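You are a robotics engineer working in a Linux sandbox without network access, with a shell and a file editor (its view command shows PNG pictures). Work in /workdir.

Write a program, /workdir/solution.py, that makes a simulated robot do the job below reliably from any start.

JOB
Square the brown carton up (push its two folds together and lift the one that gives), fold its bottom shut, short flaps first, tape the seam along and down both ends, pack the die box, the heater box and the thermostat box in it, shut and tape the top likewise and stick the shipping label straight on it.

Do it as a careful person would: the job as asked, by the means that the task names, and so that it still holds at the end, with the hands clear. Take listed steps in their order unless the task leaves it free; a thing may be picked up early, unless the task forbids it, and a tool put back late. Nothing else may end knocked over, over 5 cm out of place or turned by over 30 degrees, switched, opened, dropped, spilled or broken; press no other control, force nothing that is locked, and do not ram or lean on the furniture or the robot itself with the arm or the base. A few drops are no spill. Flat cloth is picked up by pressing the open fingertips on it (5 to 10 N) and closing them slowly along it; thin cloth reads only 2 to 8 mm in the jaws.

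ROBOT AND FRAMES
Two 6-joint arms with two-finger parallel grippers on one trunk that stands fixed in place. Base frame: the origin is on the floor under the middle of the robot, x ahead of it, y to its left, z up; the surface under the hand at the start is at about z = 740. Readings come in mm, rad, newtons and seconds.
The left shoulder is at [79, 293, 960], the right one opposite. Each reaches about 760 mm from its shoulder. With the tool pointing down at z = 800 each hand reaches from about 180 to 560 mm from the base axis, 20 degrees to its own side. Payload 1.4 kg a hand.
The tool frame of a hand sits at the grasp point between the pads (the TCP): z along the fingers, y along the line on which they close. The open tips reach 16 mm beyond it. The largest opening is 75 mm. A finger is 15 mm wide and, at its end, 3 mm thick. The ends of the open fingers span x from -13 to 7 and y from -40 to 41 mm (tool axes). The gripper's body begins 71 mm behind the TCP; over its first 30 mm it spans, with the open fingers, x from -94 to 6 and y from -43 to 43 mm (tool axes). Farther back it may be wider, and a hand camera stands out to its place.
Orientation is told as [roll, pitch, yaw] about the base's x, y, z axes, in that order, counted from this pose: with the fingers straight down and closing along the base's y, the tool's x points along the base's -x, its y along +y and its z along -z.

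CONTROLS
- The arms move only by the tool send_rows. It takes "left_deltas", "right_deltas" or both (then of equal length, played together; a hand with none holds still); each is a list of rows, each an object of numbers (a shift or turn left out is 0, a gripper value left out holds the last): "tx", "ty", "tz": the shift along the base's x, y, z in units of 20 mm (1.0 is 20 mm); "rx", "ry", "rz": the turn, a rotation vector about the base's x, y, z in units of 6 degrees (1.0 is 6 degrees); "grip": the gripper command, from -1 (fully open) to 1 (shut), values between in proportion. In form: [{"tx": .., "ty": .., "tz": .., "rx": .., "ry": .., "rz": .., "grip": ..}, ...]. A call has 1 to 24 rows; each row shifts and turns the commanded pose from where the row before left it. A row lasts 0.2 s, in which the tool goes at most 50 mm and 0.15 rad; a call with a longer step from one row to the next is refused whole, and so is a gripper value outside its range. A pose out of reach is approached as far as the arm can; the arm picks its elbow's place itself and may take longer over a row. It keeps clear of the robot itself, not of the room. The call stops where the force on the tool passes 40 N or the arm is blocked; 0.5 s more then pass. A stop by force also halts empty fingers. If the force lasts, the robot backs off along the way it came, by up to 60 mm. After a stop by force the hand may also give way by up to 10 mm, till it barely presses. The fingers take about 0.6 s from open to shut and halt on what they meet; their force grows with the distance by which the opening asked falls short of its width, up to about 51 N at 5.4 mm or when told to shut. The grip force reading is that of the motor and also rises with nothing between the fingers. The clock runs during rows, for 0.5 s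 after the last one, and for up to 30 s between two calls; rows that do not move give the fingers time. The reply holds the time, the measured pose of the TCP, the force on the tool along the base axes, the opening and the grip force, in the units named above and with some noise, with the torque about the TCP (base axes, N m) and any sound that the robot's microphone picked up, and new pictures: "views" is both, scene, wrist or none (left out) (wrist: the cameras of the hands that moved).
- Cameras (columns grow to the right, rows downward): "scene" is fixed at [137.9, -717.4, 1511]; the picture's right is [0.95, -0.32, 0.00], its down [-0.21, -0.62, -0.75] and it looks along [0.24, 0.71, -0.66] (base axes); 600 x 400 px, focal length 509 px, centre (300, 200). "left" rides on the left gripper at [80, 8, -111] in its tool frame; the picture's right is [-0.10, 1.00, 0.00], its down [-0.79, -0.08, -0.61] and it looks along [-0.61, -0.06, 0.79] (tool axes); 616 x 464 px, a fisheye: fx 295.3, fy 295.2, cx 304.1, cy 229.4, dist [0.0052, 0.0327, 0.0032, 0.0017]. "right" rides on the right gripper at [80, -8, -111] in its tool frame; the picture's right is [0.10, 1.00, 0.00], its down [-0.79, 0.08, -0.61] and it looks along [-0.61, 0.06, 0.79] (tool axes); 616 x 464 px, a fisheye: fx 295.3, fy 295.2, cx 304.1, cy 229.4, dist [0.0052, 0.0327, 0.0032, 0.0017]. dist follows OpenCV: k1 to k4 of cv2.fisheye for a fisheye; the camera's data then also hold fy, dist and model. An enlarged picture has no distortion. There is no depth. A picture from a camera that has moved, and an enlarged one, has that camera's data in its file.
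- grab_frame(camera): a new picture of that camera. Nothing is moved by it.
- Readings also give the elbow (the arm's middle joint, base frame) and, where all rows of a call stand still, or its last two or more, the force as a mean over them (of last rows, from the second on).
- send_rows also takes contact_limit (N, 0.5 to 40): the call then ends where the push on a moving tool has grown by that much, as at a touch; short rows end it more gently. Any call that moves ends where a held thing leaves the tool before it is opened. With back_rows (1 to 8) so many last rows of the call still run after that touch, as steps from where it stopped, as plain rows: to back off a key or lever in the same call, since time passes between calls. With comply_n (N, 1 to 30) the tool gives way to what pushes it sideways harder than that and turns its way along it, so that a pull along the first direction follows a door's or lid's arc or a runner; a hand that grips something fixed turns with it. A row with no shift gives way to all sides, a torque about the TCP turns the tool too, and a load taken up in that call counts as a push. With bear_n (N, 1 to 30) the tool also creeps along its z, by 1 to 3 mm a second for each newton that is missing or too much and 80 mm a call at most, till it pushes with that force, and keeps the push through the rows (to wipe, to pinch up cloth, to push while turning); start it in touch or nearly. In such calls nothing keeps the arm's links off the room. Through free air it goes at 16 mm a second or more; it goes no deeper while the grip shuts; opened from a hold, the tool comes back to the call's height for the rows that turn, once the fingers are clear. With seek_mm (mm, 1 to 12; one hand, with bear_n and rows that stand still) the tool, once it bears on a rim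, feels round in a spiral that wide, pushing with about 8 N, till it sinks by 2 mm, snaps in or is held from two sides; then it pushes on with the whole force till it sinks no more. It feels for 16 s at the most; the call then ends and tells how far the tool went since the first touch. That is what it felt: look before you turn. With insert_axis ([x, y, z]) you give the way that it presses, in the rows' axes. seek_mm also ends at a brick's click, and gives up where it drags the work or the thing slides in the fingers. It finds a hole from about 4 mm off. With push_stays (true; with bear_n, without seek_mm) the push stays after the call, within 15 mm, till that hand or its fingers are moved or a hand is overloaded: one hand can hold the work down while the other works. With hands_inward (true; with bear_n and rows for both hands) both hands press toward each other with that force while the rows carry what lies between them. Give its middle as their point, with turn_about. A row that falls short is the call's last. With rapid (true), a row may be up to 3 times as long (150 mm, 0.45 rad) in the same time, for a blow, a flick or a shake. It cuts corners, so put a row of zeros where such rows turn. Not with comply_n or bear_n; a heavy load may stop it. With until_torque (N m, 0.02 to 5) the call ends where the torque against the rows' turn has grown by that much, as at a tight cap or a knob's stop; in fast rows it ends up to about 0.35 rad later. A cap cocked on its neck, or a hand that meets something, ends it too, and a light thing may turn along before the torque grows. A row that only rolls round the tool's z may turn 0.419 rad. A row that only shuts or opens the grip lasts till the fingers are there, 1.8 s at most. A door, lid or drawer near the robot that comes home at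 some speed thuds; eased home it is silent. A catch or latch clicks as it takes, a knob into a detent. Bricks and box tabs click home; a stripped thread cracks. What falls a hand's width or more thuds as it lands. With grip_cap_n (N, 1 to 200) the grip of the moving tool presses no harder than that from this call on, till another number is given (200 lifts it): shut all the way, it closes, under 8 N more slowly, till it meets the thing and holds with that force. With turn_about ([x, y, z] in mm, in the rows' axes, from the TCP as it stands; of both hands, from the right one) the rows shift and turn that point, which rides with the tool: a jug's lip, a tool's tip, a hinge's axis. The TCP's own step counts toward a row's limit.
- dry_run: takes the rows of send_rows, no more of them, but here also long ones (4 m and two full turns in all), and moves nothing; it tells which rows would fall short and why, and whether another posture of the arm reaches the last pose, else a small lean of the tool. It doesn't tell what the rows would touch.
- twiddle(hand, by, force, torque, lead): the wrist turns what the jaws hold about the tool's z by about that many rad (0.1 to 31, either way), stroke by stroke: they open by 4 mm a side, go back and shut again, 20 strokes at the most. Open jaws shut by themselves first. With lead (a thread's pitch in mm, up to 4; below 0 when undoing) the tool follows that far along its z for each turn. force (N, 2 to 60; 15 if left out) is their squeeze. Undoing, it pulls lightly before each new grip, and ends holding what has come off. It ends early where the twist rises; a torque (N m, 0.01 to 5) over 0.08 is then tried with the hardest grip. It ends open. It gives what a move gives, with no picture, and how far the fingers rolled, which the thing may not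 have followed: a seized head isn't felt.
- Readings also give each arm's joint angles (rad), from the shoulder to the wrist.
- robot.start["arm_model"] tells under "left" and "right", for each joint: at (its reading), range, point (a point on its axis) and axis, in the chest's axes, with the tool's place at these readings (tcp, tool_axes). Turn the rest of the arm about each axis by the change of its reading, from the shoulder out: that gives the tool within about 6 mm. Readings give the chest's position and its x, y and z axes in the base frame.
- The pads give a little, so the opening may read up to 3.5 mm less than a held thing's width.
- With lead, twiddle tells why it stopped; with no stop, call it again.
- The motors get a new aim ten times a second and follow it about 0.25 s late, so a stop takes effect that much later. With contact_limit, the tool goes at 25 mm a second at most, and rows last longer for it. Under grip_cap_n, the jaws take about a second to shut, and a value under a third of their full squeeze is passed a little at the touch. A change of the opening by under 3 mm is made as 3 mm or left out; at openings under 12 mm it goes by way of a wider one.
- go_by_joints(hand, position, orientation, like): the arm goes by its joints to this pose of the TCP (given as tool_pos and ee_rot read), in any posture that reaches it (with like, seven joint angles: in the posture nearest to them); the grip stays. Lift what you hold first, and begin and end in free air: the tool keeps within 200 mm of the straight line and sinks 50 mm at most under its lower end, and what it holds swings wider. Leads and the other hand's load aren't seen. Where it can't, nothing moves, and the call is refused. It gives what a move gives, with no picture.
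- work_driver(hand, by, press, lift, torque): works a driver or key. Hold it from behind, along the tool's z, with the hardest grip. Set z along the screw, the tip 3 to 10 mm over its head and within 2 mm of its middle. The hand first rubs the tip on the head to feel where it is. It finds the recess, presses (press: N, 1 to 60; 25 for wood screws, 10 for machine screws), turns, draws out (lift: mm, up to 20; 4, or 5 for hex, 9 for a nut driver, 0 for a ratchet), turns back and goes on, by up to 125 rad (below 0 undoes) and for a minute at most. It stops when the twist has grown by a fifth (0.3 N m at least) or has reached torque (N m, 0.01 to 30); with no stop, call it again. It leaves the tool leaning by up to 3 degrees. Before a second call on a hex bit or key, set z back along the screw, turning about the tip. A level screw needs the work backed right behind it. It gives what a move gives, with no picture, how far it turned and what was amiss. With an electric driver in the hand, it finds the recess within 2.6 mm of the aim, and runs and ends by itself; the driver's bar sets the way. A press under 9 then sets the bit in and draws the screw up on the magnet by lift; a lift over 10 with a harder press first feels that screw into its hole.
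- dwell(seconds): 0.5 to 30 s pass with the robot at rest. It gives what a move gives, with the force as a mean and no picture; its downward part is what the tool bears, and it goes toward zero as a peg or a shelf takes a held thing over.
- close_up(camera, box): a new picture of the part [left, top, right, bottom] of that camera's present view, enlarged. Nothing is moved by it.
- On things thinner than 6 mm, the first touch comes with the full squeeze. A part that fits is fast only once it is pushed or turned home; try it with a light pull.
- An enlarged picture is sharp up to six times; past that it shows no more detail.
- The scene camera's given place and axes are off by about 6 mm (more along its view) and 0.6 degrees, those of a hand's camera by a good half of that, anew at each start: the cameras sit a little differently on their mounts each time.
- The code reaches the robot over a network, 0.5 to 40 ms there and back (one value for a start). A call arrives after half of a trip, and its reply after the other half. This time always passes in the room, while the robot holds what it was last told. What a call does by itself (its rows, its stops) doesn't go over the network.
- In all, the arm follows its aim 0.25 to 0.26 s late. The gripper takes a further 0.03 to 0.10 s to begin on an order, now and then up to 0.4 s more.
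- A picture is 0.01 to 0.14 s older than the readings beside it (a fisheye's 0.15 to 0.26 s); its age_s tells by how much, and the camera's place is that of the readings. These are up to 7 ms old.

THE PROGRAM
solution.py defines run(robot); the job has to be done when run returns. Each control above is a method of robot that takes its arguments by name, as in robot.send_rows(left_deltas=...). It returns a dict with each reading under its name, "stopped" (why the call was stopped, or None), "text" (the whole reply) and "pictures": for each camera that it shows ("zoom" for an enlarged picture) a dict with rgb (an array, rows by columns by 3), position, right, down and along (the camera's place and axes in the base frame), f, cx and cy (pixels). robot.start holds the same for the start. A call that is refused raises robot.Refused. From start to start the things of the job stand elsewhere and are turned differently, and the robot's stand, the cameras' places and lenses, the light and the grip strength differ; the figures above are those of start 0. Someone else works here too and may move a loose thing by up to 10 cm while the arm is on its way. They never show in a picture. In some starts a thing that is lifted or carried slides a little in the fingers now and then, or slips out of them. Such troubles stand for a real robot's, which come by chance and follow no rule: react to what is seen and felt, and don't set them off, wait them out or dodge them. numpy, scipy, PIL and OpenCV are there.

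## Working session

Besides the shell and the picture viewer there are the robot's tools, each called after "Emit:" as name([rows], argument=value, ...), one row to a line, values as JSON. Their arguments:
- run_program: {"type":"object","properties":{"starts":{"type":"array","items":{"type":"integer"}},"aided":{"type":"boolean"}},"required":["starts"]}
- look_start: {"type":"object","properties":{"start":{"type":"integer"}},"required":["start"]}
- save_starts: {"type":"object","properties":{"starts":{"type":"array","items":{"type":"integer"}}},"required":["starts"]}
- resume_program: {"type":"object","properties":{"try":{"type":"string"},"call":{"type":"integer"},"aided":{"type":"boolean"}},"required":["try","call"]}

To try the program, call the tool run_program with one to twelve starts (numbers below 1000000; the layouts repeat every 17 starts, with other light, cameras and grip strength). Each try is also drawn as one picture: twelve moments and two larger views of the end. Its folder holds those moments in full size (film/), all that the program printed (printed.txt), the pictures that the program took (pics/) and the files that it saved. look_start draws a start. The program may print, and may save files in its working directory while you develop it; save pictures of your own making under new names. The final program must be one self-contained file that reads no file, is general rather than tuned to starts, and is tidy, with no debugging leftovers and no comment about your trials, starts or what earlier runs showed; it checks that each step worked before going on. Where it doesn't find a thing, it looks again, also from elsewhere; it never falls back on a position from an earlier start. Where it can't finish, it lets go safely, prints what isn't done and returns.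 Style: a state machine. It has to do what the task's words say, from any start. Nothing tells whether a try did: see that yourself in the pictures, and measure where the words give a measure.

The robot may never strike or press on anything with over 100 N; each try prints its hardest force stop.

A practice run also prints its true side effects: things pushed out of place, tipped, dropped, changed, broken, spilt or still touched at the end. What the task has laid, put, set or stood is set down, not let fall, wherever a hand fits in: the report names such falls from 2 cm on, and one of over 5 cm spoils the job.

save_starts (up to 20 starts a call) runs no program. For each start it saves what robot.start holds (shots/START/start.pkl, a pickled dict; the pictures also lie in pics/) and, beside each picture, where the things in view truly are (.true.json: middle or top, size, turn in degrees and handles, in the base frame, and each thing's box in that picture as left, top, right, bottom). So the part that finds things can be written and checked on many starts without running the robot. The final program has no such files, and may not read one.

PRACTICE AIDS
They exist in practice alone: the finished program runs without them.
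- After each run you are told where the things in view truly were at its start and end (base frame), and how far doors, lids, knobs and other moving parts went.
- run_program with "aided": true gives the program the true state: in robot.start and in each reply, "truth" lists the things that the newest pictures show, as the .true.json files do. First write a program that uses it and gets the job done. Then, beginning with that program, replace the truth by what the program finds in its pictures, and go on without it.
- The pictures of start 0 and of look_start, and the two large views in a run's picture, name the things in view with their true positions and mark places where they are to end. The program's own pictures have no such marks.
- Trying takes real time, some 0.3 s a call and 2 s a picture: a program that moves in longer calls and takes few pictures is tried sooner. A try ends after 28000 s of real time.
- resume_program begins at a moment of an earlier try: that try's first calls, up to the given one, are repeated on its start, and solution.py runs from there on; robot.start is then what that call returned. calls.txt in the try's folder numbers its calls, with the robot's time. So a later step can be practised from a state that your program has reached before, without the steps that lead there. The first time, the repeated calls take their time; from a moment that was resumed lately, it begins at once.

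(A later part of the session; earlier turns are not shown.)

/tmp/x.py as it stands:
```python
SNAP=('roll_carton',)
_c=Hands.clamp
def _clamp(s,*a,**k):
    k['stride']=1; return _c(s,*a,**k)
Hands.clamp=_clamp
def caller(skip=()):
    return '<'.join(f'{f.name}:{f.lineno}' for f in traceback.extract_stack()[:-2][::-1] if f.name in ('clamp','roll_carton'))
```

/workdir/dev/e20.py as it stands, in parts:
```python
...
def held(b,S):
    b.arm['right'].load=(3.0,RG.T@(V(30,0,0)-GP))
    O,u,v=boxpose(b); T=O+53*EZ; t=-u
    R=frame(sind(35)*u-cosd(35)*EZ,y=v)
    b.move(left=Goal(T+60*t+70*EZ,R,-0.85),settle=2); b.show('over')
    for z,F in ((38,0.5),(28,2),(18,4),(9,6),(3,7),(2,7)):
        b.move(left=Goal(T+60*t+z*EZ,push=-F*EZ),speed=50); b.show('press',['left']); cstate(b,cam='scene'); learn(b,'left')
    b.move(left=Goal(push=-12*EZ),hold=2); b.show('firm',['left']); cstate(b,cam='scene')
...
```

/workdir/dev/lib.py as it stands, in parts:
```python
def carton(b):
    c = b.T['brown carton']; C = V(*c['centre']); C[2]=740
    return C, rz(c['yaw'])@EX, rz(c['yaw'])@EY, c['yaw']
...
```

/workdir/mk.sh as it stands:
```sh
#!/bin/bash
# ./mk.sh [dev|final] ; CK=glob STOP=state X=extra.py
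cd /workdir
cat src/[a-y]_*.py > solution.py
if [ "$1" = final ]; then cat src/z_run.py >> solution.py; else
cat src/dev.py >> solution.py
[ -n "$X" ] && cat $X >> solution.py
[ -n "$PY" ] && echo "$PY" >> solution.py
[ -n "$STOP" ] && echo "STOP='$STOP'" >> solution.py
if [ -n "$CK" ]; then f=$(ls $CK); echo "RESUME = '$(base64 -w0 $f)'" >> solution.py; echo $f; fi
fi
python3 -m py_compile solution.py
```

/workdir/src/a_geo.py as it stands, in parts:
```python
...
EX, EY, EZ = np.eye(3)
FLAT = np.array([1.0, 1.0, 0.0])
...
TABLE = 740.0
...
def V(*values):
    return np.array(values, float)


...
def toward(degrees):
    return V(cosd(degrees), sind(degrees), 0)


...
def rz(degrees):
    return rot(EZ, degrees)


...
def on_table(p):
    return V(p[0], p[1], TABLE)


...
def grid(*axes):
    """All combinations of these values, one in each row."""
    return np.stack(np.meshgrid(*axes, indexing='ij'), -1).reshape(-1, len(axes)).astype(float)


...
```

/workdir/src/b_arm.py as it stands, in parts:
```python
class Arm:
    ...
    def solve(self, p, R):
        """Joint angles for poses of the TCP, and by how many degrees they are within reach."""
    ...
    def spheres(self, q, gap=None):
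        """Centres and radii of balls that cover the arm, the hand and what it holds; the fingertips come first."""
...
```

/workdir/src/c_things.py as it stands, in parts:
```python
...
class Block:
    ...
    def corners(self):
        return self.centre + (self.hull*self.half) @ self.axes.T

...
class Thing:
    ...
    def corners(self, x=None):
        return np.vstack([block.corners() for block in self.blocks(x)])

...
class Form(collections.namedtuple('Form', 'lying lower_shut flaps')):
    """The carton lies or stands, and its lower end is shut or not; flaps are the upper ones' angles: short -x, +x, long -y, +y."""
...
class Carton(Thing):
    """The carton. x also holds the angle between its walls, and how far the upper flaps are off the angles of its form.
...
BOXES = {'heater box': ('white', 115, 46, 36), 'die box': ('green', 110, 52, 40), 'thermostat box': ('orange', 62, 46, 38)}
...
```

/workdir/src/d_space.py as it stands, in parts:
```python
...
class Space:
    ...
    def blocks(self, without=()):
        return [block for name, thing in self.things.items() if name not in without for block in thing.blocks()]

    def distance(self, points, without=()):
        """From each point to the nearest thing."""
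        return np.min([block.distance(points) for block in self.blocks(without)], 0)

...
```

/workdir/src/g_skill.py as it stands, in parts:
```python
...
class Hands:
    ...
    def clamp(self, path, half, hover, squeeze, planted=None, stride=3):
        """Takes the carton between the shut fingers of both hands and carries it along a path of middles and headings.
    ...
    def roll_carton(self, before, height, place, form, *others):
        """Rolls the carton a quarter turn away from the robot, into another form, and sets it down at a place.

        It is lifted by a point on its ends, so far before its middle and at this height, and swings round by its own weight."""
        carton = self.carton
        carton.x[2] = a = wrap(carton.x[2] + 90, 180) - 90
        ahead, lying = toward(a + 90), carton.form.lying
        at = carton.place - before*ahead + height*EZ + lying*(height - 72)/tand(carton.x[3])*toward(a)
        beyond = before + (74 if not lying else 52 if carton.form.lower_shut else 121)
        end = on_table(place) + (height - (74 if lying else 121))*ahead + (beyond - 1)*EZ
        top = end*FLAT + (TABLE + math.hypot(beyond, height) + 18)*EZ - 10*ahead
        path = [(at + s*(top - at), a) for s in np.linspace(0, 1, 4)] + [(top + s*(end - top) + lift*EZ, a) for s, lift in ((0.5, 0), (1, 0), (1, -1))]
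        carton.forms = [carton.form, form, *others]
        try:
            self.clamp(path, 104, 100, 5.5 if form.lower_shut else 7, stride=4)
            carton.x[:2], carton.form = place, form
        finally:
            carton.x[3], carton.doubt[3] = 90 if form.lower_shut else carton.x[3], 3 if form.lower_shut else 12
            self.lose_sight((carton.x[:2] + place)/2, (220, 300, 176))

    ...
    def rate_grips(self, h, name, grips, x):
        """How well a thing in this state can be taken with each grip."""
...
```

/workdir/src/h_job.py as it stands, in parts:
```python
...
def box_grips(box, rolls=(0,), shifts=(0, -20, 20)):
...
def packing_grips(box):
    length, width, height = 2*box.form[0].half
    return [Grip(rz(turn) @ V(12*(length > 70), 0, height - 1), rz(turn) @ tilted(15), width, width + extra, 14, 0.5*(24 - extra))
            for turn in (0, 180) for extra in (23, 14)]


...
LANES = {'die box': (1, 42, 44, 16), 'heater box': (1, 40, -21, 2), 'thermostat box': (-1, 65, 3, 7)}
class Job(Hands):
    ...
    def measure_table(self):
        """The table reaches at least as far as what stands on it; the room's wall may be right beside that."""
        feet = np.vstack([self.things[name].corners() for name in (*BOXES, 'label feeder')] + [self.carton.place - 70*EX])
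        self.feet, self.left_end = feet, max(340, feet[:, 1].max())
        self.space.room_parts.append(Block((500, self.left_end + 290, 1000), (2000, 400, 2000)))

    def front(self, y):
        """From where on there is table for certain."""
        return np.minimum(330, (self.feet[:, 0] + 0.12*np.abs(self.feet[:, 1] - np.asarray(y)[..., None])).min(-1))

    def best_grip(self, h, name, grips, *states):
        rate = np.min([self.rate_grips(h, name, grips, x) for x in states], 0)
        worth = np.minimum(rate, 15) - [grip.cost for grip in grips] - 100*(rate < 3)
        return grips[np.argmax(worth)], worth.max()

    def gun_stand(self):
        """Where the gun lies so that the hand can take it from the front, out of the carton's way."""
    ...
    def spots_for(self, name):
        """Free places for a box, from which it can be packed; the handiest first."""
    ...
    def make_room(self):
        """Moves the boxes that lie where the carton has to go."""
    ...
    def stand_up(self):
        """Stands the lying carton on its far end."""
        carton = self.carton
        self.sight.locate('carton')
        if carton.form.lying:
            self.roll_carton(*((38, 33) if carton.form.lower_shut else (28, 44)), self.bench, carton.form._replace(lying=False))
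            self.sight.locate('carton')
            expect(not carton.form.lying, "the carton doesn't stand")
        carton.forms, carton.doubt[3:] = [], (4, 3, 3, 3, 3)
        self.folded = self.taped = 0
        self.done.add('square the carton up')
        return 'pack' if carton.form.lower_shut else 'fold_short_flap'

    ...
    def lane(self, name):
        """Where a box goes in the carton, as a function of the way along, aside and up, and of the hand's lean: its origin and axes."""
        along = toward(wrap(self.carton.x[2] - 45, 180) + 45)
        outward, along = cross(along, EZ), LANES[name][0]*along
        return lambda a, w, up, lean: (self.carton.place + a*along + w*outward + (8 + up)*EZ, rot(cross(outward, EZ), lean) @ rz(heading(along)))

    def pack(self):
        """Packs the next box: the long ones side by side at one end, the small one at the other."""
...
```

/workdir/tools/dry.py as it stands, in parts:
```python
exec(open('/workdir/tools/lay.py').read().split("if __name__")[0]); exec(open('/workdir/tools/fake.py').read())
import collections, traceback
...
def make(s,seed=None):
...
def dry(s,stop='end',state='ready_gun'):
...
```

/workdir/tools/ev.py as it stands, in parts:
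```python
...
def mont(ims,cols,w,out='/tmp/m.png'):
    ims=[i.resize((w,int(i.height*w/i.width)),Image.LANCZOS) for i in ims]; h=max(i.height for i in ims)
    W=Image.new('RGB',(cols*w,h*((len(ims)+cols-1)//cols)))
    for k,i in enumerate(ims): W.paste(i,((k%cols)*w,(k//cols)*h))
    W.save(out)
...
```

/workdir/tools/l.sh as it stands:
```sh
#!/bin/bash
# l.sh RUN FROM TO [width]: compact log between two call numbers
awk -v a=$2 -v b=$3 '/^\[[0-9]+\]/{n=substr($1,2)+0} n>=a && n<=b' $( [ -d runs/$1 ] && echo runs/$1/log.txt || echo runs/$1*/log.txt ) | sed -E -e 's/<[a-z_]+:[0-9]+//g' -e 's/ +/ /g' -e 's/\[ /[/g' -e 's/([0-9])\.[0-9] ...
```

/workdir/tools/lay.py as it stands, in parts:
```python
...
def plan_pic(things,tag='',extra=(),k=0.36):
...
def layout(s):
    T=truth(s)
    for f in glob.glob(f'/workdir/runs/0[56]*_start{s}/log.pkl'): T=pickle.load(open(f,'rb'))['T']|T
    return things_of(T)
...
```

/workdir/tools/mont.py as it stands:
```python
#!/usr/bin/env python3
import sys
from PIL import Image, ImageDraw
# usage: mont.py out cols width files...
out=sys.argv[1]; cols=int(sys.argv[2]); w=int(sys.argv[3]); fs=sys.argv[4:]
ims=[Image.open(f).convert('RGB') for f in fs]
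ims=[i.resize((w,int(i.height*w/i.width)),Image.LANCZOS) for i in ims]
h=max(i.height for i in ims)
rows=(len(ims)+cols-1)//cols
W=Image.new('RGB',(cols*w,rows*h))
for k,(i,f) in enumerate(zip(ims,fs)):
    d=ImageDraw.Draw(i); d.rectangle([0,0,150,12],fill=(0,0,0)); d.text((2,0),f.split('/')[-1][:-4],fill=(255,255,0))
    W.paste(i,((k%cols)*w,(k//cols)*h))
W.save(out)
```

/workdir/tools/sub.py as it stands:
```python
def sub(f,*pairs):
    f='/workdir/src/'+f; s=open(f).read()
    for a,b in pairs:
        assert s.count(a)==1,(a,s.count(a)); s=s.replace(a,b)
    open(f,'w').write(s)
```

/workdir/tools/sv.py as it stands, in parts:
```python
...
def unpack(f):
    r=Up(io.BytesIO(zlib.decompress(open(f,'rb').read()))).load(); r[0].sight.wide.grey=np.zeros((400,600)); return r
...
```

Emit:
resume_program(try="085_start16", call=101, aided=true)

```text
start 16: the program ran to its end; ended at 191 s after 21 calls; force stops 0; side effects: sc carton left is still touched; picture: runs/087_start16/film.png
truly, at the start (base frame, mm): brown carton middle [350.0, -191.0, 742.0], turned -90.0 degrees; die box middle [265.0, 36.0, 760.0], turned 179.0 degrees; brown carton inside top [306.0, -191.0, 813.0], turned -90.0 degrees; heater box middle [318.0, 165.0, 758.0], turned -80.0 degrees; thermostat box middle [375.0, -19.0, 759.0], turned -168.0 degrees; shipping label middle [455.0, 161.0, 815.0], turned -82.0 degrees; brown carton left bottom flap middle [268.0, -161.0, 748.0], turned to 0.0 degrees (shut 90.0, open 0.0); brown carton left wall middle [350.0, -161.0, 748.0], turned to 2.0 degrees (shut 90.0, open 0.0); brown carton front bottom flap middle [264.0, -191.0, 742.0], turned to 0.0 degrees (shut 90.0, open 0.0); label feeder middle [480.0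, 165.0, 777.0], turned -82.0 degrees; brown carton left top flap middle [433.0, -160.0, 748.0], turned to 0.0 degrees (shut 90.0, open 0.0); brown carton front top flap middle [437.0, -190.0, 742.0], turned to 0.0 degrees (shut 90.0, open 0.0); brown carton back bottom flap middle [265.0, -331.0, 751.0], turned to 0.0 degrees (shut 90.0, open 0.0); brown carton back wall middle [351.0, -331.0, 751.0], turned to 178.0 degrees (shut 90.0, open 0.0); brown carton right bottom flap middle [269.0, -361.0, 744.0], turned to -0.0 degrees (shut 90.0, open 0.0); brown carton right wall middle [351.0, -361.0, 744.0], turned to 2.0 degrees (shut 90.0, open 0.0)
truly, at the end (base frame, mm): brown carton middle [345.0, -170.0, 920.0], turned -64.0 degrees; die box middle [265.0, 36.0, 760.0], turned 179.0 degrees; brown carton inside top [421.0, -133.0, 919.0], turned -64.0 degrees; heater box middle [318.0, 165.0, 758.0], turned -80.0 degrees; thermostat box middle [388.0, 297.0, 759.0], turned -165.0 degrees; shipping label middle [455.0, 161.0, 815.0], turned -82.0 degrees; brown carton left bottom flap middle [399.0, -41.0, 951.0], turned to 0.0 degrees (shut 90.0, open 0.0); brown carton left wall middle [359.0, -61.0, 881.0], turned to 82.0 degrees (shut 90.0, open 0.0); brown carton front top flap middle [303.0, -190.0, 847.0], turned to 0.1 degrees (shut 90.0, open 0.0); brown carton right wall middle [448.0, -244.0, 881.0], turned to 82.0 degrees (shut 90.0, open 0.0); brown carton front bottom flap middle [387.0, -149.0, 992.0], turned to 0.5 degrees (shut 90.0, open 0.0); brown carton right top flap middle [407.0, -263.0, 812.0], turned to 0.1 degrees (shut 90.0, open 0.0); brown carton left top flap middle [319.0, -80.0, 812.0], turned to 0.0 degrees (shut 90.0, open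 0.0); brown carton right bottom flap middle [488.0, -224.0, 951.0], turned to 0.0 degrees (shut 90.0, open 0.0); brown carton back bottom flap middle [503.0, -114.0, 916.0], turned to 0.1 degrees (shut 90.0, open 0.0); brown carton back wall middle [461.0, -135.0, 843.0], turned to 98.0 degrees (shut 90.0, open 0.0)
truly, parts that move: brown carton left bottom flap turns from 90 (shut) to 0 (open) degrees: 0 at the start, 0 to 0.1 on the way, 0 at the end; brown carton left wall turns from 90 (shut) to 0 (open) degrees: 2 at the start, 2 to 82 on the way, 82 at the end; brown carton front bottom flap turns from 90 (shut) to 0 (open) degrees: 0 at the start, 0 to 0.5 on the way, 0.5 at the end; brown carton left top flap turns from 90 (shut) to 0 (open) degrees: 0 at the start, 0 to 0 on the way, 0 at the end; brown carton front top flap turns from 90 (shut) to 0 (open) degrees: 0 at the start, 0 to 0.2 on the way, 0.1 at the end; brown carton back bottom flap turns from 90 (shut) to 0 (open) degrees: 0 at the start, 0 to 0.1 on the way, 0.1 at the end; brown carton back wall turns from 90 (shut) to 0 (open) degrees: 178 at the start, 98 to 178 on the way, 98 at the end; brown carton right bottom flap turns from 90 (shut) to 0 (open) degrees: -0 at the start, -0 to -0 on the way, 0 at the end
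stand up: the carton isn't between the fingers
Not done: square the carton up, fold the bottom shut, tape the bottom, pack the boxes, shut the top, tape the top, stick the label on straight, put the tape gun back
calls 122 t 191
```

```bash
cd /workdir && tools/l.sh 087_start16 111 135 150
```

```text
[111] t184 clamp:1283 | l [355 -42 786] e[1 -1 2] r0 F[1 2 -1] g0 | r [357 -250 785] e[2 0 1] r1 F[-2 -1 -1] g0
[112] pic#7 scene C[387,-139,742]y-89t0 lw=80
[113] t185 clamp:1290 | l [355 -43 787] e[2 -2 2] r1 F[2 3 -1] g0 | r [356 -249 786] e[1 0 1] r1 F[0 -4 0] g0
[114] pic#8 scene C[387,-139,742]y-89t0 lw=80
[115] t187 clamp:1290 | l [347 -39 825] e[-3 -4 -2 ] r1 F[-1 6 -3] g0 | r [354 -243 826] e[2 0 0] r1 F[0 -6 -2] g0
[116] pic#9 scene C[369,-135,776]y-87t15 lw=80
[117] t188 clamp:1290 | l [342 -32 869] e[-5 -4 -1 ] r2 F[0 6 -1] g0 | r [352 -237 872] e[3 0 2] r1 F[0 -6 -3] g0
[118] pic#10 scene C[346,-131,819]y-86t37 lw=81
[119] t190 clamp:1290 | l [343 -30 919] e[-1 -9 6] r2 F[1 2 -2] g0 | r [343 -224 914] e[-2 5 0] r1 F[-1 -3 -2] g0
[120] pic#11 scene C[321,-131,903]y-72t112 lw=67
[121] t191 clamp:1290 | l [360 -51 927] e[10 -29 26] r9 F[1 1 2] g0 | r [340 -211 904] e[-11 17 3] r5 F[-1 -1 1] g0
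[122] pic#12 scene C[345,-170,920]y-64t123 lw=82
TROUBLE the carton isn't between the fingers ['stand_up:1831', 'roll_carton:1365', '_clamp:2238', 'clamp:1287', 'check:1272', 'expect:29']
=== stand_up call 122 t191
```

```bash
cd /workdir && cat > /tmp/e.py <<'EOF'
exec(open('tools/sub.py').read())
sub('g_skill.py',
("self.clamp(path, 104, 100, 5.5 if form.lower_shut else 7, stride=4)","self.clamp(path, 104, 100, 5, stride=4)"),
("""        top = end*FLAT + (TABLE + math.hypot(beyond, height) + 18)*EZ - 10*ahead
""","""        clear, short = (18, 10) if form.lower_shut else (4, 26)
        top = end*FLAT + (TABLE + math.hypot(beyond, height) + clear)*EZ - short*ahead
"""),
("swings round by its own weight.\"\"\"","swings round by its own weight.\n        While both ends are open it would shear if it hung free, so then an edge stays on the table.\"\"\""))
sub('h_job.py',
("self.roll_carton(*((38, 33) if carton.form.lower_shut else (28, 44)), self.bench","self.roll_carton(38 if carton.form.lower_shut else 33, 33, self.bench"))
EOF
python3 /tmp/e.py; CK='runs/085_start16/ck_0101_stand_up*' STOP=fold_short_flap X=/tmp/x.py PY="MAXT=1" ./mk.sh
```

```text
runs/085_start16/ck_0101_stand_up.pkl
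```

Emit:
resume_program(try="085_start16", call=101, aided=true)

```text
start 16: the program ran to its end; ended at 201 s after 33 calls; force stops 0; side effects: none; picture: runs/088_start16/film.png
truly, at the start (base frame, mm): brown carton middle [350.0, -191.0, 742.0], turned -90.0 degrees; die box middle [265.0, 36.0, 760.0], turned 179.0 degrees; brown carton inside top [306.0, -191.0, 813.0], turned -90.0 degrees; heater box middle [318.0, 165.0, 758.0], turned -80.0 degrees; thermostat box middle [375.0, -19.0, 759.0], turned -168.0 degrees; shipping label middle [455.0, 161.0, 815.0], turned -82.0 degrees; brown carton left bottom flap middle [268.0, -161.0, 748.0], turned to 0.0 degrees (shut 90.0, open 0.0); brown carton left wall middle [350.0, -161.0, 748.0], turned to 2.0 degrees (shut 90.0, open 0.0); brown carton front bottom flap middle [264.0, -191.0, 742.0], turned to 0.0 degrees (shut 90.0, open 0.0); label feeder middle [480.0, 165.0, 777.0], turned -82.0 degrees; brown carton left top flap middle [433.0, -160.0, 748.0], turned to 0.0 degrees (shut 90.0, open 0.0); brown carton front top flap middle [437.0, -190.0, 742.0], turned to 0.0 degrees (shut 90.0, open 0.0); brown carton back bottom flap middle [265.0, -331.0, 751.0], turned to 0.0 degrees (shut 90.0, open 0.0); brown carton back wall middle [351.0, -331.0, 751.0], turned to 178.0 degrees (shut 90.0, open 0.0); brown carton right bottom flap middle [269.0, -361.0, 744.0], turned to -0.0 degrees (shut 90.0, open 0.0); brown carton right wall middle [351.0, -361.0, 744.0], turned to 2.0 degrees (shut 90.0, open 0.0)
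truly, at the end (base frame, mm): brown carton middle [369.0, -126.0, 861.0], turned -88.0 degrees; die box middle [265.0, 36.0, 760.0], turned 179.0 degrees; brown carton inside top [441.0, -124.0, 906.0], turned -88.0 degrees; heater box middle [318.0, 165.0, 758.0], turned -80.0 degrees; thermostat box middle [388.0, 297.0, 759.0], turned -165.0 degrees; shipping label middle [455.0, 161.0, 815.0], turned -82.0 degrees; brown carton left bottom flap middle [438.0, -24.0, 944.0], turned to 0.1 degrees (shut 90.0, open 0.0); brown carton front bottom flap middle [369.0, -126.0, 948.0], turned to 0.5 degrees (shut 90.0, open 0.0); brown carton left wall middle [438.0, -24.0, 861.0], turned to 88.2 degrees (shut 90.0, open 0.0); brown carton back bottom flap middle [513.0, -126.0, 948.0], turned to 0.1 degrees (shut 90.0, open 0.0); brown carton left top flap middle [438.0, -24.0, 779.0], turned to 0.0 degrees (shut 90.0, open 0.0); brown carton back wall middle [513.0, -126.0, 861.0], turned to 91.8 degrees (shut 90.0, open 0.0); brown carton right bottom flap middle [443.0, -228.0, 944.0], turned to 0.0 degrees (shut 90.0, open 0.0); brown carton front top flap middle [370.0, -126.0, 775.0], turned to 1.3 degrees (shut 90.0, open 0.0); brown carton right wall middle [444.0, -228.0, 861.0], turned to 88.2 degrees (shut 90.0, open 0.0); label feeder middle [480.0, 165.0, 777.0], turned -82.0 degrees
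truly, parts that move: brown carton left bottom flap turns from 90 (shut) to 0 (open) degrees: 0 at the start, 0 to 0.1 on the way, 0.1 at the end; brown carton left wall turns from 90 (shut) to 0 (open) degrees: 2 at the start, 2 to 88.5 on the way, 88.2 at the end; brown carton front bottom flap turns from 90 (shut) to 0 (open) degrees: 0 at the start, 0 to 0.5 on the way, 0.5 at the end; brown carton left top flap turns from 90 (shut) to 0 (open) degrees: 0 at the start, 0 to 0 on the way, 0 at the end; brown carton front top flap turns from 90 (shut) to 0 (open) degrees: 0 at the start, 0 to 2 on the way, 1.3 at the end; brown carton back bottom flap turns from 90 (shut) to 0 (open) degrees: 0 at the start, 0 to 0.1 on the way, 0.1 at the end; brown carton back wall turns from 90 (shut) to 0 (open) degrees: 178 at the start, 91.5 to 178 on the way, 91.8 at the end; brown carton right bottom flap turns from 90 (shut) to 0 (open) degrees: -0 at the start, -0 to -0 on the way, 0 at the end
Not done: fold the bottom shut, tape the bottom, pack the boxes, shut the top, tape the top, stick the label on straight, put the tape gun back
calls 134 t 201
```

```bash
cd /workdir && tools/l.sh 088_start16 113 135 150
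```

```text
[113] t185 clamp:1290 | l [348 -39 775] e[0 0 1] r0 F[1 2 -1] g0 | r [351 -248 775] e[1 0 1] r1 F[-1 -2 0] g0
[114] pic#8 scene C[388,-139,742]y-89t0 lw=85
[115] t187 clamp:1290 | l [341 -35 814] e[3 -2 -1] r1 F[2 2 -2] g0 | r [340 -243 814] e[0 -1 -2 ] r0 F[1 -5 -2] g0
[116] pic#9 scene C[369,-136,773]y-91t15 lw=85
[117] t188 clamp:1290 | l [325 -29 857] e[-2 -1 -1] r0 F[0 5 -4] g0 | r [331 -237 859] e[2 -1 0] r1 F[0 -5 -1] g0
[118] pic#10 scene C[342,-131,811]y-88t33 lw=85
[119] t190 clamp:1290 | l [316 -22 902] e[-1 0 0] r0 F[1 4 -3] g0 | r [322 -230 903] e[3 0 1] r1 F[1 -5 -2] g0
[120] pic#11 scene C[306,-126,858]y-88t66 lw=85
[121] t191 clamp:1290 | l [326 -24 902] e[-4 -2 4] r1 F[-3 6 1] g0 | r [333 -232 894] e[1 -2 -3] r0 F[-2 -5 0] g0
[122] pic#12 scene C[313,-127,856]y-87t71 lw=87
[123] t192 clamp:1290 | l [342 -24 898] e[-1 -3 4] r1 F[-3 7 1] g0 | r [346 -232 891] e[1 -3 -1] r1 F[-2 -5 1] g0
[124] pic#13 scene C[323,-128,858]y-88t77 lw=88
[125] t194 clamp:1290 | l [344 -25 895] e[0 -3 3] r1 F[-2 7 2] g0 | r [346 -232 890] e[1 -3 -1] r1 F[-2 -6 0] g0
[126] pic#14 scene C[324,-128,858]y-88t77 lw=88
[127] t194 clamp:1290 | l [345 -22 893] e[1 0 0] r1 F[-2 3 1] g0 | r [347 -234 889] e[2 -4 -3 ] r1 F[-2 -1 0] g0
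[128] pic#15 scene C[324,-127,859]y-88t78 lw=88
[129] t196 clamp:1291 | l [344 -3 893] e[0 -1 -1] r0 F[3 -3 0] g0 | r [343 -250 894] e[-2 0 -1 ] r1 F[-2 2 0] g0
[130] pic#16 scene C[369,-126,861]y-88t90 lw=88
[131] t197 clamp:1292 | l [343 1 994] e[0 -3 1] r2 F[0 0 -2] g0 | r [347 -255 996] e[2 0 3] r2 F[0 0 -2] g0
[132] pic#17 scene C[369,-126,861]y-88t90 lw=88
[133] t201 | r [179 -563 1107] e[0 1 2] r0 F[2 -2 2] g0
[134] pic#18 scene C[369,-126,861]y-88t90 lw=88
 LOCATE carton x=[437 -128 -89 89 0 0 0 0] err=[-4 -1 0]
=== fold_short_flap call 134 t201
```

```bash
cd /workdir && cat > /tmp/e.py <<'EOF'
exec(open('tools/sub.py').read())
sub('g_skill.py',
("""        clear, short = (18, 10) if form.lower_shut else (4, 26)
""",""),
("""        end = on_table(place) + (height - (74 if lying else 121))*ahead + (beyond - 1)*EZ
""","""        clear, short, early = (18, 10, 0) if form.lower_shut else (8, 24, 25)
        end = on_table(place) + (height - early - (74 if lying else 121))*ahead + (beyond - 1)*EZ
"""))
EOF
python3 /tmp/e.py; tools/l.sh 085_start16 412 419 150; tools/l.sh 085_start16 14 44 150 | grep -E "===|LOCATE"; cat > /tmp/t16.py <<'EOF'
exec(open('/workdir/tools/sv.py').read())
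job,st=unpack('/workdir/runs/085_start16/ck_0418_pack.pkl')
for n,t in job.things.items(): print(n,t.x[:3])
print(job.packing_place,job.bench,job.left_end,job.front(55))
box=job.things['die box']
print('pack',job.rate_grips(LEFT,'die box',packing_grips(box),box.x))
for g in (box_grips(box),box_grips(box, range(-30, 31, 10), range(-44, 45, 22))):
    r=job.rate_grips(LEFT,'die box',g,box.x); print(len(g),np.sort(r)[-5:])
    c=job.space.things.pop('carton'); r=job.rate_grips(LEFT,'die box',g,box.x); print('no carton',np.sort(r)[-5:]); job.space.things['carton']=c
EOF
python3 /tmp/t16.py
```

```text
[412] t665 leave:1493<pack: | l [238 82 845] e[-1 -3 1] r1 F[0 0 -2] g75
=== pack call 412 t665
[413] pic#97 scene C[324,-29,792]y43t90 fb=90 kb=90 lb=90 lw=88 rb=90
 LOCATE carton x=[370 -80 -137 91 0 0 0 0] err=[-3 0 0]
[414] pic#98 scene C[324,-29,792]y43t90 fb=90 kb=90 lb=90 lw=88 rb=90
[415] t667 make_way:710 | l [344 171 897] e[-1 0 0] r1 F[0 0 -2] g75
[416] pic#99 scene C[324,-29,792]y43t90 fb=90 kb=90 rb=90
[417] t670 peek:1121 | l [250 83 912] e[0 0 -1] r1 F[-1 3 -1] g75
[418] pic#100 left C[324,-29,792]y43t90 fb=90 lb=90 lw=88 rb=90
 LOCATE die box x=[260 56 -4] err=[-8 1 -1]
TROUBLE no way to take the die box ['pack:1977', 'expect:29']
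=== pack call 418 t670
[419] t673 back_off:1509 | l [208 140 985] e[1 0 2] r1 F[-1 -1 -2] g75 | r [294 -462 1246] e[-1 1 0] r0 F[0 1 -3] g0
=== ready_gun call 14 t17
 LOCATE tape gun x=[307 -561 24] err=[-14 -1 0]
=== make_room call 29 t44
 LOCATE thermostat box x=[370 -19 11] err=[-5 0 0]
=== make_room call 43 t68
 LOCATE die box x=[260 37 -1] err=[-4 1 0]
=== square_up call 44 t68
carton [ 370.1  -79.6 -136.8]
label feeder [449.4 163.  -81.8]
tape gun [ 326.7 -571.4   39.8]
thermostat box [380. 300.  15.]
die box [259.6  56.   -4.2]
heater box [312.3 166.7 -80.1]
[368.3 -80.9] [ 385. -125.] 340 206.7019214868649
pack [-34.2 -34.2 -22.4 -22.4]
60 [-5.6  0.5  0.5  3.   3. ]
no carton [14.7 14.7 17.2 21.9 23.3]
700 [ 7.2  9.4  9.4 10.2 10.2]
no carton [17.8 18.2 18.6 22.7 24.1]
```

```bash
cd /workdir && cat > /tmp/t16.py <<'EOF'
exec(open('/workdir/tools/sv.py').read())
job,st=unpack('/workdir/runs/085_start16/ck_0044_square_up.pkl')
box=job.things['die box']
print('pack',job.rate_grips(LEFT,'die box',packing_grips(box),box.x), 'room',box.blocks()[0].distance(job.keep_free).min())
g=box_grips(box); r=job.rate_grips(LEFT,'die box',g,box.x)
for a,b in zip(g,r):
    if b>3: print(a.at,a.R[:,2],a.opening,round(b),end=' | ')
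sp=job.spots_for('die box'); print(len(sp),sp[:10])
g=[a for a,b in zip(g,r) if b>3]
for s in sp[:10]: print(s,[job.best_grip(LEFT,'die box',g,box.x,x)[1] for x in (s,s-V(0,0,180))])
EOF
python3 /tmp/t16.py; python3 tools/mont.py /tmp/m.png 2 700 runs/085_start16/pics/000_scene.png runs/085_start16/film/11*.png
```

```text
pack [-32.1 -32.1  27.6  27.6] room -14.664109564545072
[ 0.  0. 36.] [-0.3  0.  -1. ] 75 25 | [ 0.  0. 36.] [-0.3  0.  -1. ] 66.0 25 | [20. -0. 36.] [-0.3  0.  -1. ] 75 24 | [20. -0. 36.] [-0.3  0.  -1. ] 66.0 24 | [-20.   0.  36.] [-0.3  0.  -1. ] 75 25 | [-20.   0.  36.] [-0.3  0.  -1. ] 66.0 25 | [ 0.  0. 36.] [ 0.  0. -1.] 75 12 | [ 0.  0. 36.] [ 0.  0. -1.] 66.0 12 | [20. -0. 36.] [ 0.  0. -1.] 75 12 | [20. -0. 36.] [ 0.  0. -1.] 66.0 12 | [-20.   0.  36.] [ 0.  0. -1.] 75 12 | [-20.   0.  36.] [ 0.  0. -1.] 66.0 12 | 0 []
```

View /tmp/m.png

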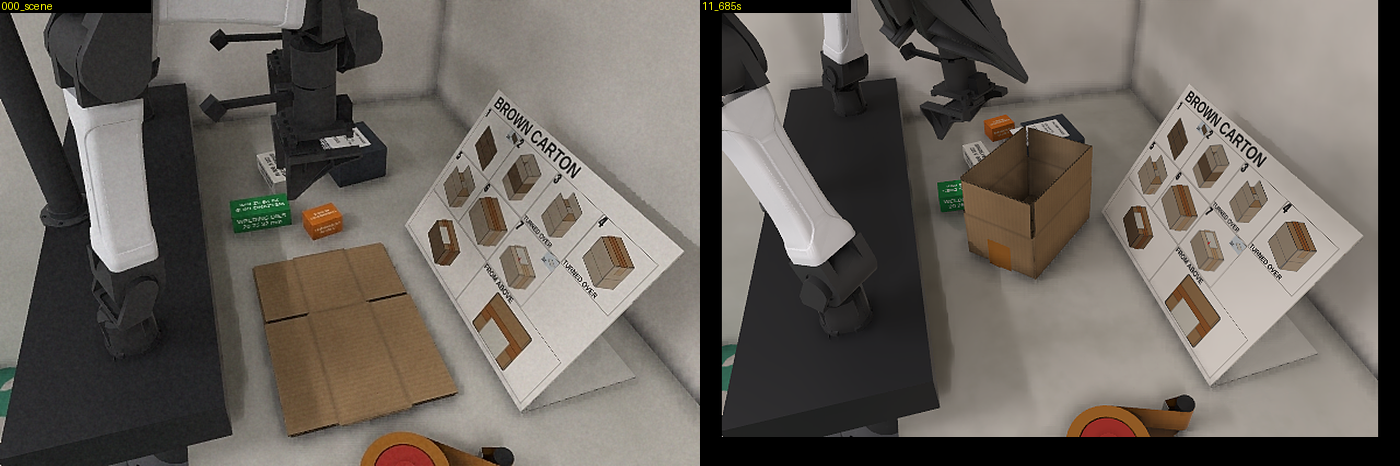

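```bash
cd /workdir && cat tools/lay.py | head -40; sed -n 40,80p tools/dry.py; cat > /tmp/l.py <<'EOF'
exec(open('/workdir/tools/lay.py').read().split("if __name__")[0])
for s in range(17):
    L=layout(s); print(s,' '.join(f"{n[:3]}{t.x[:3].round().astype(int)}".replace('  ',' ') for n,t in sorted(L.items())))
EOF
python3 /tmp/l.py | sed 's/\[ /[/g'
```

```text
exec(open('/workdir/tools/ev.py').read())
COL={'carton':(160,120,70),'label feeder':(30,30,30),'tape gun':(200,40,40),'leaflet':(120,120,255),'die box':(0,150,80),'heater box':(150,150,150),'thermostat box':(255,140,0)}
def plan_pic(things,tag='',extra=(),k=0.36):
    im=Image.new('RGB',(int(1200*k),int(800*k)),'white'); d=ImageDraw.Draw(im)
    P=lambda p:((500-p[1])*k,(880-p[0])*k)
    for x in range(100,900,100): d.line([P((x,500)),P((x,-700))],fill=(225,225,225))
    for y in range(-700,500,100): d.line([P((80,y)),P((880,y))],fill=(225,225,225) if y else (160,160,160))
    for n,t in things.items():
        for b in t.blocks():
            h=cv2.convexHull(b.corners()[:,:2].astype(np.float32))[:,0]; d.polygon([P(p) for p in h],outline=COL.get(n,'black'))
        if n=='carton': d.line([P(t.place),P(t.place+t.axes@V(100,0,0))],fill='red',width=2)
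    for c,b in extra:
        h=cv2.convexHull(b.corners()[:,:2].astype(np.float32))[:,0]; d.polygon([P(p) for p in h],outline=c)
    d.text((4,4),tag,fill='black'); return im
def layout(s):
    T=truth(s)
    for f in glob.glob(f'/workdir/runs/0[56]*_start{s}/log.pkl'): T=pickle.load(open(f,'rb'))['T']|T
    return things_of(T)
if __name__=='__main__':
    for s in range(17): print(s,[n for n in COL if n not in layout(s)],end='; ')
    mont([plan_pic(layout(s),str(s)) for s in range(17)],4,432)
    let=J.let_go
    def let2(h,gap): rig.want[h]=0; return let(h,gap)
    J.lower=lambda h,goals:(rig.move(**{h:goals}),0)[1]
    J.grasp=take2; J.let_go=let2; J.note=''
    J.measure_table(); return J
def dry(s,stop='end',state='ready_gun'):
    J=make(s); rig=J.rig; o=f'{s}:'; pics=[]
    while state!=stop:
        rig.worst=rig.near=99; t0=time.time(); J.note=''
        try: new=getattr(J,state)()
        except Trouble as e: o+=f' [{state} TROUBLE {e} @{traceback.extract_tb(e.__traceback__)[-2].name}]'; new=stop
        o+=f' {state[:6]}{state[-2:]}{J.note} m{rig.worst:.0f}'+(f' a{rig.near:.0f}' if rig.near<60 else '')+(f' {time.time()-t0:.0f}s' if time.time()-t0>8 else '')+';'
        if new=='square_up':
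            c=Carton(); c.x[:3]=J.flat_place
            pics.append(plan_pic(J.space.things,f'{s} {J.flat_place} {J.bench}',[('blue',b) for b in c.blocks()[::3]]))
        state=new
    return o+f' t={rig.now["clock"]:.0f}',pics
if __name__=='__main__':
    ss=[int(a) for a in sys.argv[1:]] or range(17); P=[]
    for o,p in Pool(2).imap(dry,ss): print(o); P+=p
    if P: mont(P,4,432)
0 car[364 -163 -30] die[359 264 -163] hea[245  66 -157] lab[517 127 -104] lea[699 -225 -90] tap[414 -441  30] the[384  99 -127]
1 car[460 -228 -108] die[400 52 10] hea[386 271 19] lab[509 266 -96] tap[527 -514  7] the[522 66 10]
2 car[422 -84 -98] die[592 103 -47] hea[343 170 -16] lab[463 330 -116] lea[718 -209 -97] tap[392 -423  6] the[296 374 -28]
3 car[320 -177 -126] die[385 81 -60] hea[283 313 -129] lab[493 151 -90] tap[440 -452  -2] the[363 203 -85]
4 car[434 -129 -78] die[342 129 -169] hea[417 368 -17] lab[516 141 -75] lea[756 -119 -87] tap[432 -400  32] the[333 237 17]
5 car[377 -212 -84] die[306 45 86] hea[242 207 63] lab[462 190 -101] tap[408 -545  16] the[463 58 -14]
6 car[468 -106 -69] die[438 140 -147] hea[418 330 -87] lab[577 272 -53] the[602  91 -126]
7 car[380 -152 -103] die[309 111 -2] hea[246 216 -96] lab[493 194 -114] lea[675 -159 -77] the[367 236 -125]
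8 car[408 -219 -93] die[450 51 145] hea[411 180 82] lab[587 185 -90] the[645 18 116]
9 car[410 -220 -98] die[254 74 -20] hea[304 228 -44] lab[468  97 -101] lea[692 -260 -84] tap[391 -539  30] the[379 88 90]
10 car[400 -136 -63] die[282 146 -143] hea[409 325  6] lab[513 164 -62] tap[476 -448  2] the[402 158 -73]
11 car[359 -123 179] die[212 156 -121] hea[341 222 -165] lab[460 195 -90] lea[729 -170 -90] tap[364 -466  10] the[443 64 -47]
12 car[390 -100 -90] die[497 123 -1] hea[336 335 151] lab[510 245 -90] tap[414 -416  10] the[305 233 179]
13 car[427 -175 -75] die[382  92 -169] hea[477 218 117] lab[693 125 -100] the[521 88 -83]
14 car[363 -135 -128] die[263 126 -93] hea[386 138 60] lab[520 193 -103] lea[686 -141 -91] the[355 311 38]
15 car[299 -137 -123] die[240 128 -69] hea[310 338 105] lab[481 168 -89] lea[700 -55 -92] tap[367 -413  15] the[362 154 119]
16 car[351 -261 -90] die[265 36 179] hea[318 165 -80] lab[455 161 -82] the[375 -19 -168]
```

```bash
cd /workdir && cat > /tmp/t2.py <<'EOF'
exec(open('/workdir/tools/sv.py').read())
job,st=unpack('/workdir/runs/083_start2/ck_0458_pack.pkl')
A=job.rig.arm[LEFT]; A.held=np.zeros((0,4)); A.offset*=0; A.shift*=0
for r in (460,490,520,550):
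  for ang in (-58,-54,-50,-46,-42):
    p=(A.base+r*toward(ang))[:2]; job.carton.x[:4]=*p,-137,90; o=[]
    for name in LANES:
        box=job.things[name]; grip=packing_grips(box)[0]; _,a,w,lean=LANES[name]
        def go(*where):
            origin,axes=job.lane(name)(*where); axes=axes@rz(180*(grip.R[0,0]<0)); return A.solve(origin+axes@grip.at,axes@grip.R)
        q,m=go(a,w,13,lean); c,rr=A.spheres(q,grip.width+7)
        d=np.min([b.distance(c) for b in job.carton.blocks()],0)-rr
        high=next((k for k in range(10,40,5) if go(a-15,0,182,k)[1]>10),40)
        o.append('w%.0f m%.0f/%.0f/%.0f h%d'%(d[-16:].min(),m,go(a,w,50,lean)[1],go(a-15,0.3*w,70,max(lean,6))[1],high))
    print(r,ang,p.round(),' | '.join(o))
EOF
python3 /tmp/t2.py
```

```text
460 -58 [304. -90.] w10 m43/43/44 h10 | w9 m36/30/30 h10 | w14 m19/19/21 h10
460 -54 [330. -72.] w12 m39/39/42 h10 | w9 m38/32/32 h10 | w13 m23/23/25 h10
460 -50 [356. -52.] w14 m35/35/38 h10 | w10 m36/34/34 h10 | w12 m28/28/30 h10
460 -46 [379. -31.] w15 m31/31/33 h10 | w11 m31/31/34 h10 | w10 m32/32/34 h10
460 -42 [402.  -8.] w16 m27/27/29 h10 | w12 m27/27/29 h10 | w9 m36/36/34 h10
490 -58 [ 320. -116.] w10 m40/37/39 h15 | w9 m30/24/24 h15 | w14 m19/19/21 h10
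490 -54 [348. -96.] w12 m39/39/42 h15 | w9 m32/26/26 h15 | w13 m23/23/25 h10
490 -50 [375. -75.] w14 m35/35/37 h10 | w10 m34/28/28 h10 | w12 m27/27/29 h10
490 -46 [400. -52.] w15 m31/31/33 h10 | w11 m31/30/31 h10 | w10 m32/32/31 h10
490 -42 [424. -28.] w17 m27/27/28 h10 | w12 m27/27/29 h10 | w9 m36/33/29 h10
520 -58 [ 335. -141.] w10 m24/20/32 h20 | w9 m22/16/15 h20 | w14 m19/19/20 h10
520 -54 [ 366. -121.] w12 m26/22/35 h15 | w9 m25/18/18 h15 | w13 m23/23/25 h15
520 -50 [394. -98.] w14 m28/25/37 h15 | w10 m27/21/21 h15 | w12 m27/27/26 h15
520 -46 [421. -74.] w15 m31/27/32 h15 | w11 m29/23/24 h15 | w10 m30/26/23 h15
520 -42 [446. -48.] w17 m26/26/28 h15 | w12 m27/25/26 h15 | w9 m28/24/21 h15
550 -58 [ 351. -166.] w10 m-16/-21/12 h25 | w9 m-16/-21/-27 h25 | w14 m15/10/9 h20
550 -54 [ 383. -145.] w12 m-2/-17/17 h20 | w9 m-2/-17/-21 h20 | w13 m13/7/5 h20
550 -50 [ 413. -121.] w14 m4/-6/21 h20 | w10 m5/-5/-16 h20 | w12 m10/4/-1 h20
550 -46 [442. -96.] w15 m8/2/24 h20 | w11 m9/2/-1 h20 | w10 m7/-1/-12 h20
550 -42 [469. -68.] w17 m12/6/27 h20 | w12 m13/7/6 h20 | w9 m3/-8/-19 h20
```

```bash
cd /workdir && cat > tools/plan.py <<'EOF'
# plan-only test of box handling on shuffled layouts: plan.py first last
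exec(open('/workdir/tools/dry.py').read().rsplit("if __name__",1)[0])
def gap2(a,b):
    pa=np.vstack([k.centre+(grid(np.linspace(-1,1,7),np.linspace(-1,1,7),(0,))*k.half)@k.axes.T for k in a.blocks()]); pa[:,2]=745
    return min(k.distance(pa).min() for k in b.blocks()[:12])
def variant(seed):
    J=make(seed%17)
    if seed>=17:
        r=np.random.default_rng(seed); T=J.space.things; names=list(BOXES); P=[T[n].x.copy() for n in names]; F=T['label feeder'].x.copy()
        for k in range(3000):
            T['label feeder'].x=F+r.normal(size=3)*V(20,20,12)
            for n,i in zip(names,r.permutation(3)): T[n].x=V(*(P[i][:2]+r.normal(size=2)*25),r.uniform(-180,180))
            mov=names+['label feeder']
            if all(T[n].corners()[:,0].min()>175 and T[n].x[1]<385 for n in names) and T['label feeder'].x[0]>445 and all(gap2(T[a],T[b])>32 for a in mov for b in T if a!=b): break
        J.space.room_parts=J.space.room_parts[:1]; J.measure_table()
    return J
def plan(seed,pics=False):
    J=variant(seed); o=[f'{seed}:']; t0=time.time(); P=[plan_pic(J.space.things,str(seed))]
    J.rig.move=lambda **k:None; J.space.approach=lambda **k:None; J.stand_aside=lambda *h:None; J.feel_grip=lambda h:None; J.lower=lambda *a:0
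    def grasp(h,name,grip): J.held[h]=name,grip; del J.space.things[name]; o.append(name[:2]+(f'c{grip.cost:.0f}' if grip.cost>=4 else ''))
    def leave(h,x): name,_=J.held.pop(h); J.things[name].x=x; J.space.things[name]=J.things[name]; o[-1]+='>'
    def shift(target,*a): J.carton.x[:3]=target
    J.grasp=J.take=grasp; J.put=J.leave=leave; J.let_go=lambda h,g:J.held.pop(h); J.shift_carton=shift
    try:
        J.gun_home=J.things['tape gun'].x.copy(); J.things['tape gun'].x=J.gun_stand()
        for J.tries in range(1,8):
            if J.make_room()!='make_room': break
        else: o.append('LOOP')
        left={n:J.things[n].blocks()[0].distance(J.keep_free).min() for n in BOXES}
        o+=[f'INWAY {n[:2]}{d:.0f}' for n,d in left.items() if d<0]; o.append('|')
        c=Carton(); c.x[:3]=J.flat_place; P.append(plan_pic(J.space.things,f'{J.flat_place} {J.bench} {J.packing_place.round()}',[('blue',b) for b in c.blocks()[::3]]))
        J.carton.form=Form(False,True,Form.OPEN); J.carton.x[:4]=*J.bench,-90,90; J.tries=0; n=0
        while len(J.packed)<3:
            J.tries=J.tries+1 if n==len(J.packed) else 1; n=len(J.packed)
            if J.tries>7: o.append('FAIL'); break
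            try: J.pack()
            except Trouble as e: o.append('!')
        P.append(plan_pic(J.space.things,' '.join(o)))
    except Trouble as e: o.append(f'TROUBLE {e}')
    return ' '.join(o),P
if __name__=='__main__':
    ss=range(int(sys.argv[1]),int(sys.argv[2])) if sys.argv[1]!='-' else list(map(int,sys.argv[2:])); Q=[]
    for o,p in Pool(2).imap(plan,ss):
        if sys.argv[1]=='-': Q+=p; print(o)
        else: print(o,end=';  ',flush=True)
    if Q: mont(Q,3,432)
EOF
nproc; time OMP_NUM_THREADS=1 python3 tools/plan.py 0 51
```

```text
2
0: th> | di he th;  1: di> th> | di he> he th> th;  2: | di> di he th;  3: di> | di> di he th;  4: | di he th;  5: di> thc6> | di hec5 th;  6: di> | di he thc7> th;  7: | di hec7> he th;  8: di> | di he ! ! ! ! ! ! ! FAIL;  9: | di> di he thc6> th;  10: | di he thc6> th;  11: th> | dic12> di he> he th> th;  12: | di> di he th;  13: di> th> | di he th;  14: he> di> | di he th;  15: | dic7> di he th> th;  16: di> th> | di he> he th;  17: di> | di> di he th;  18: di> he> he> INWAY he-1 | di he> he th;  19: | di> di he th> th;  20: | di he th;  21: | di he> he th;  22: he> th> | ! ! ! ! ! ! ! FAIL;  23: di> | di ! ! ! ! ! ! ! FAIL;  24: | di> di he thc6> th;  25: di> | di he ! ! ! ! ! ! ! FAIL;  26: he> | di he th;  27: | di he> he th> th;  28: di> | di> di he th;  29: | di he th> th;  30: th> | di> di he> he th;  31: | di he th> th;  32: | di he thc6> th;  33: di> he> | di he th> th;  34: th> | di he> he th;  35: th> dic5> | di he th;  36: | di> di he th;  37: | di he th> th;  38: | di he th;  39: di> th> th> | di> di ! ! ! ! ! ! ! FAIL;  40: | di he> he th;  41: | di he th> th;  42: th> | di ! ! ! ! ! ! ! FAIL;  43: di> | di he> he th;  44: | di he th> th;  45: he> | dic12> di> di he th;  46: | di> di he th;  47: th> di> |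 di he th;  48: | di he th;  49: | di hec8> he th> th;  50: di> | di he> he th;  
real	2m50.459s
user	5m29.158s
sys	0m4.592s
```

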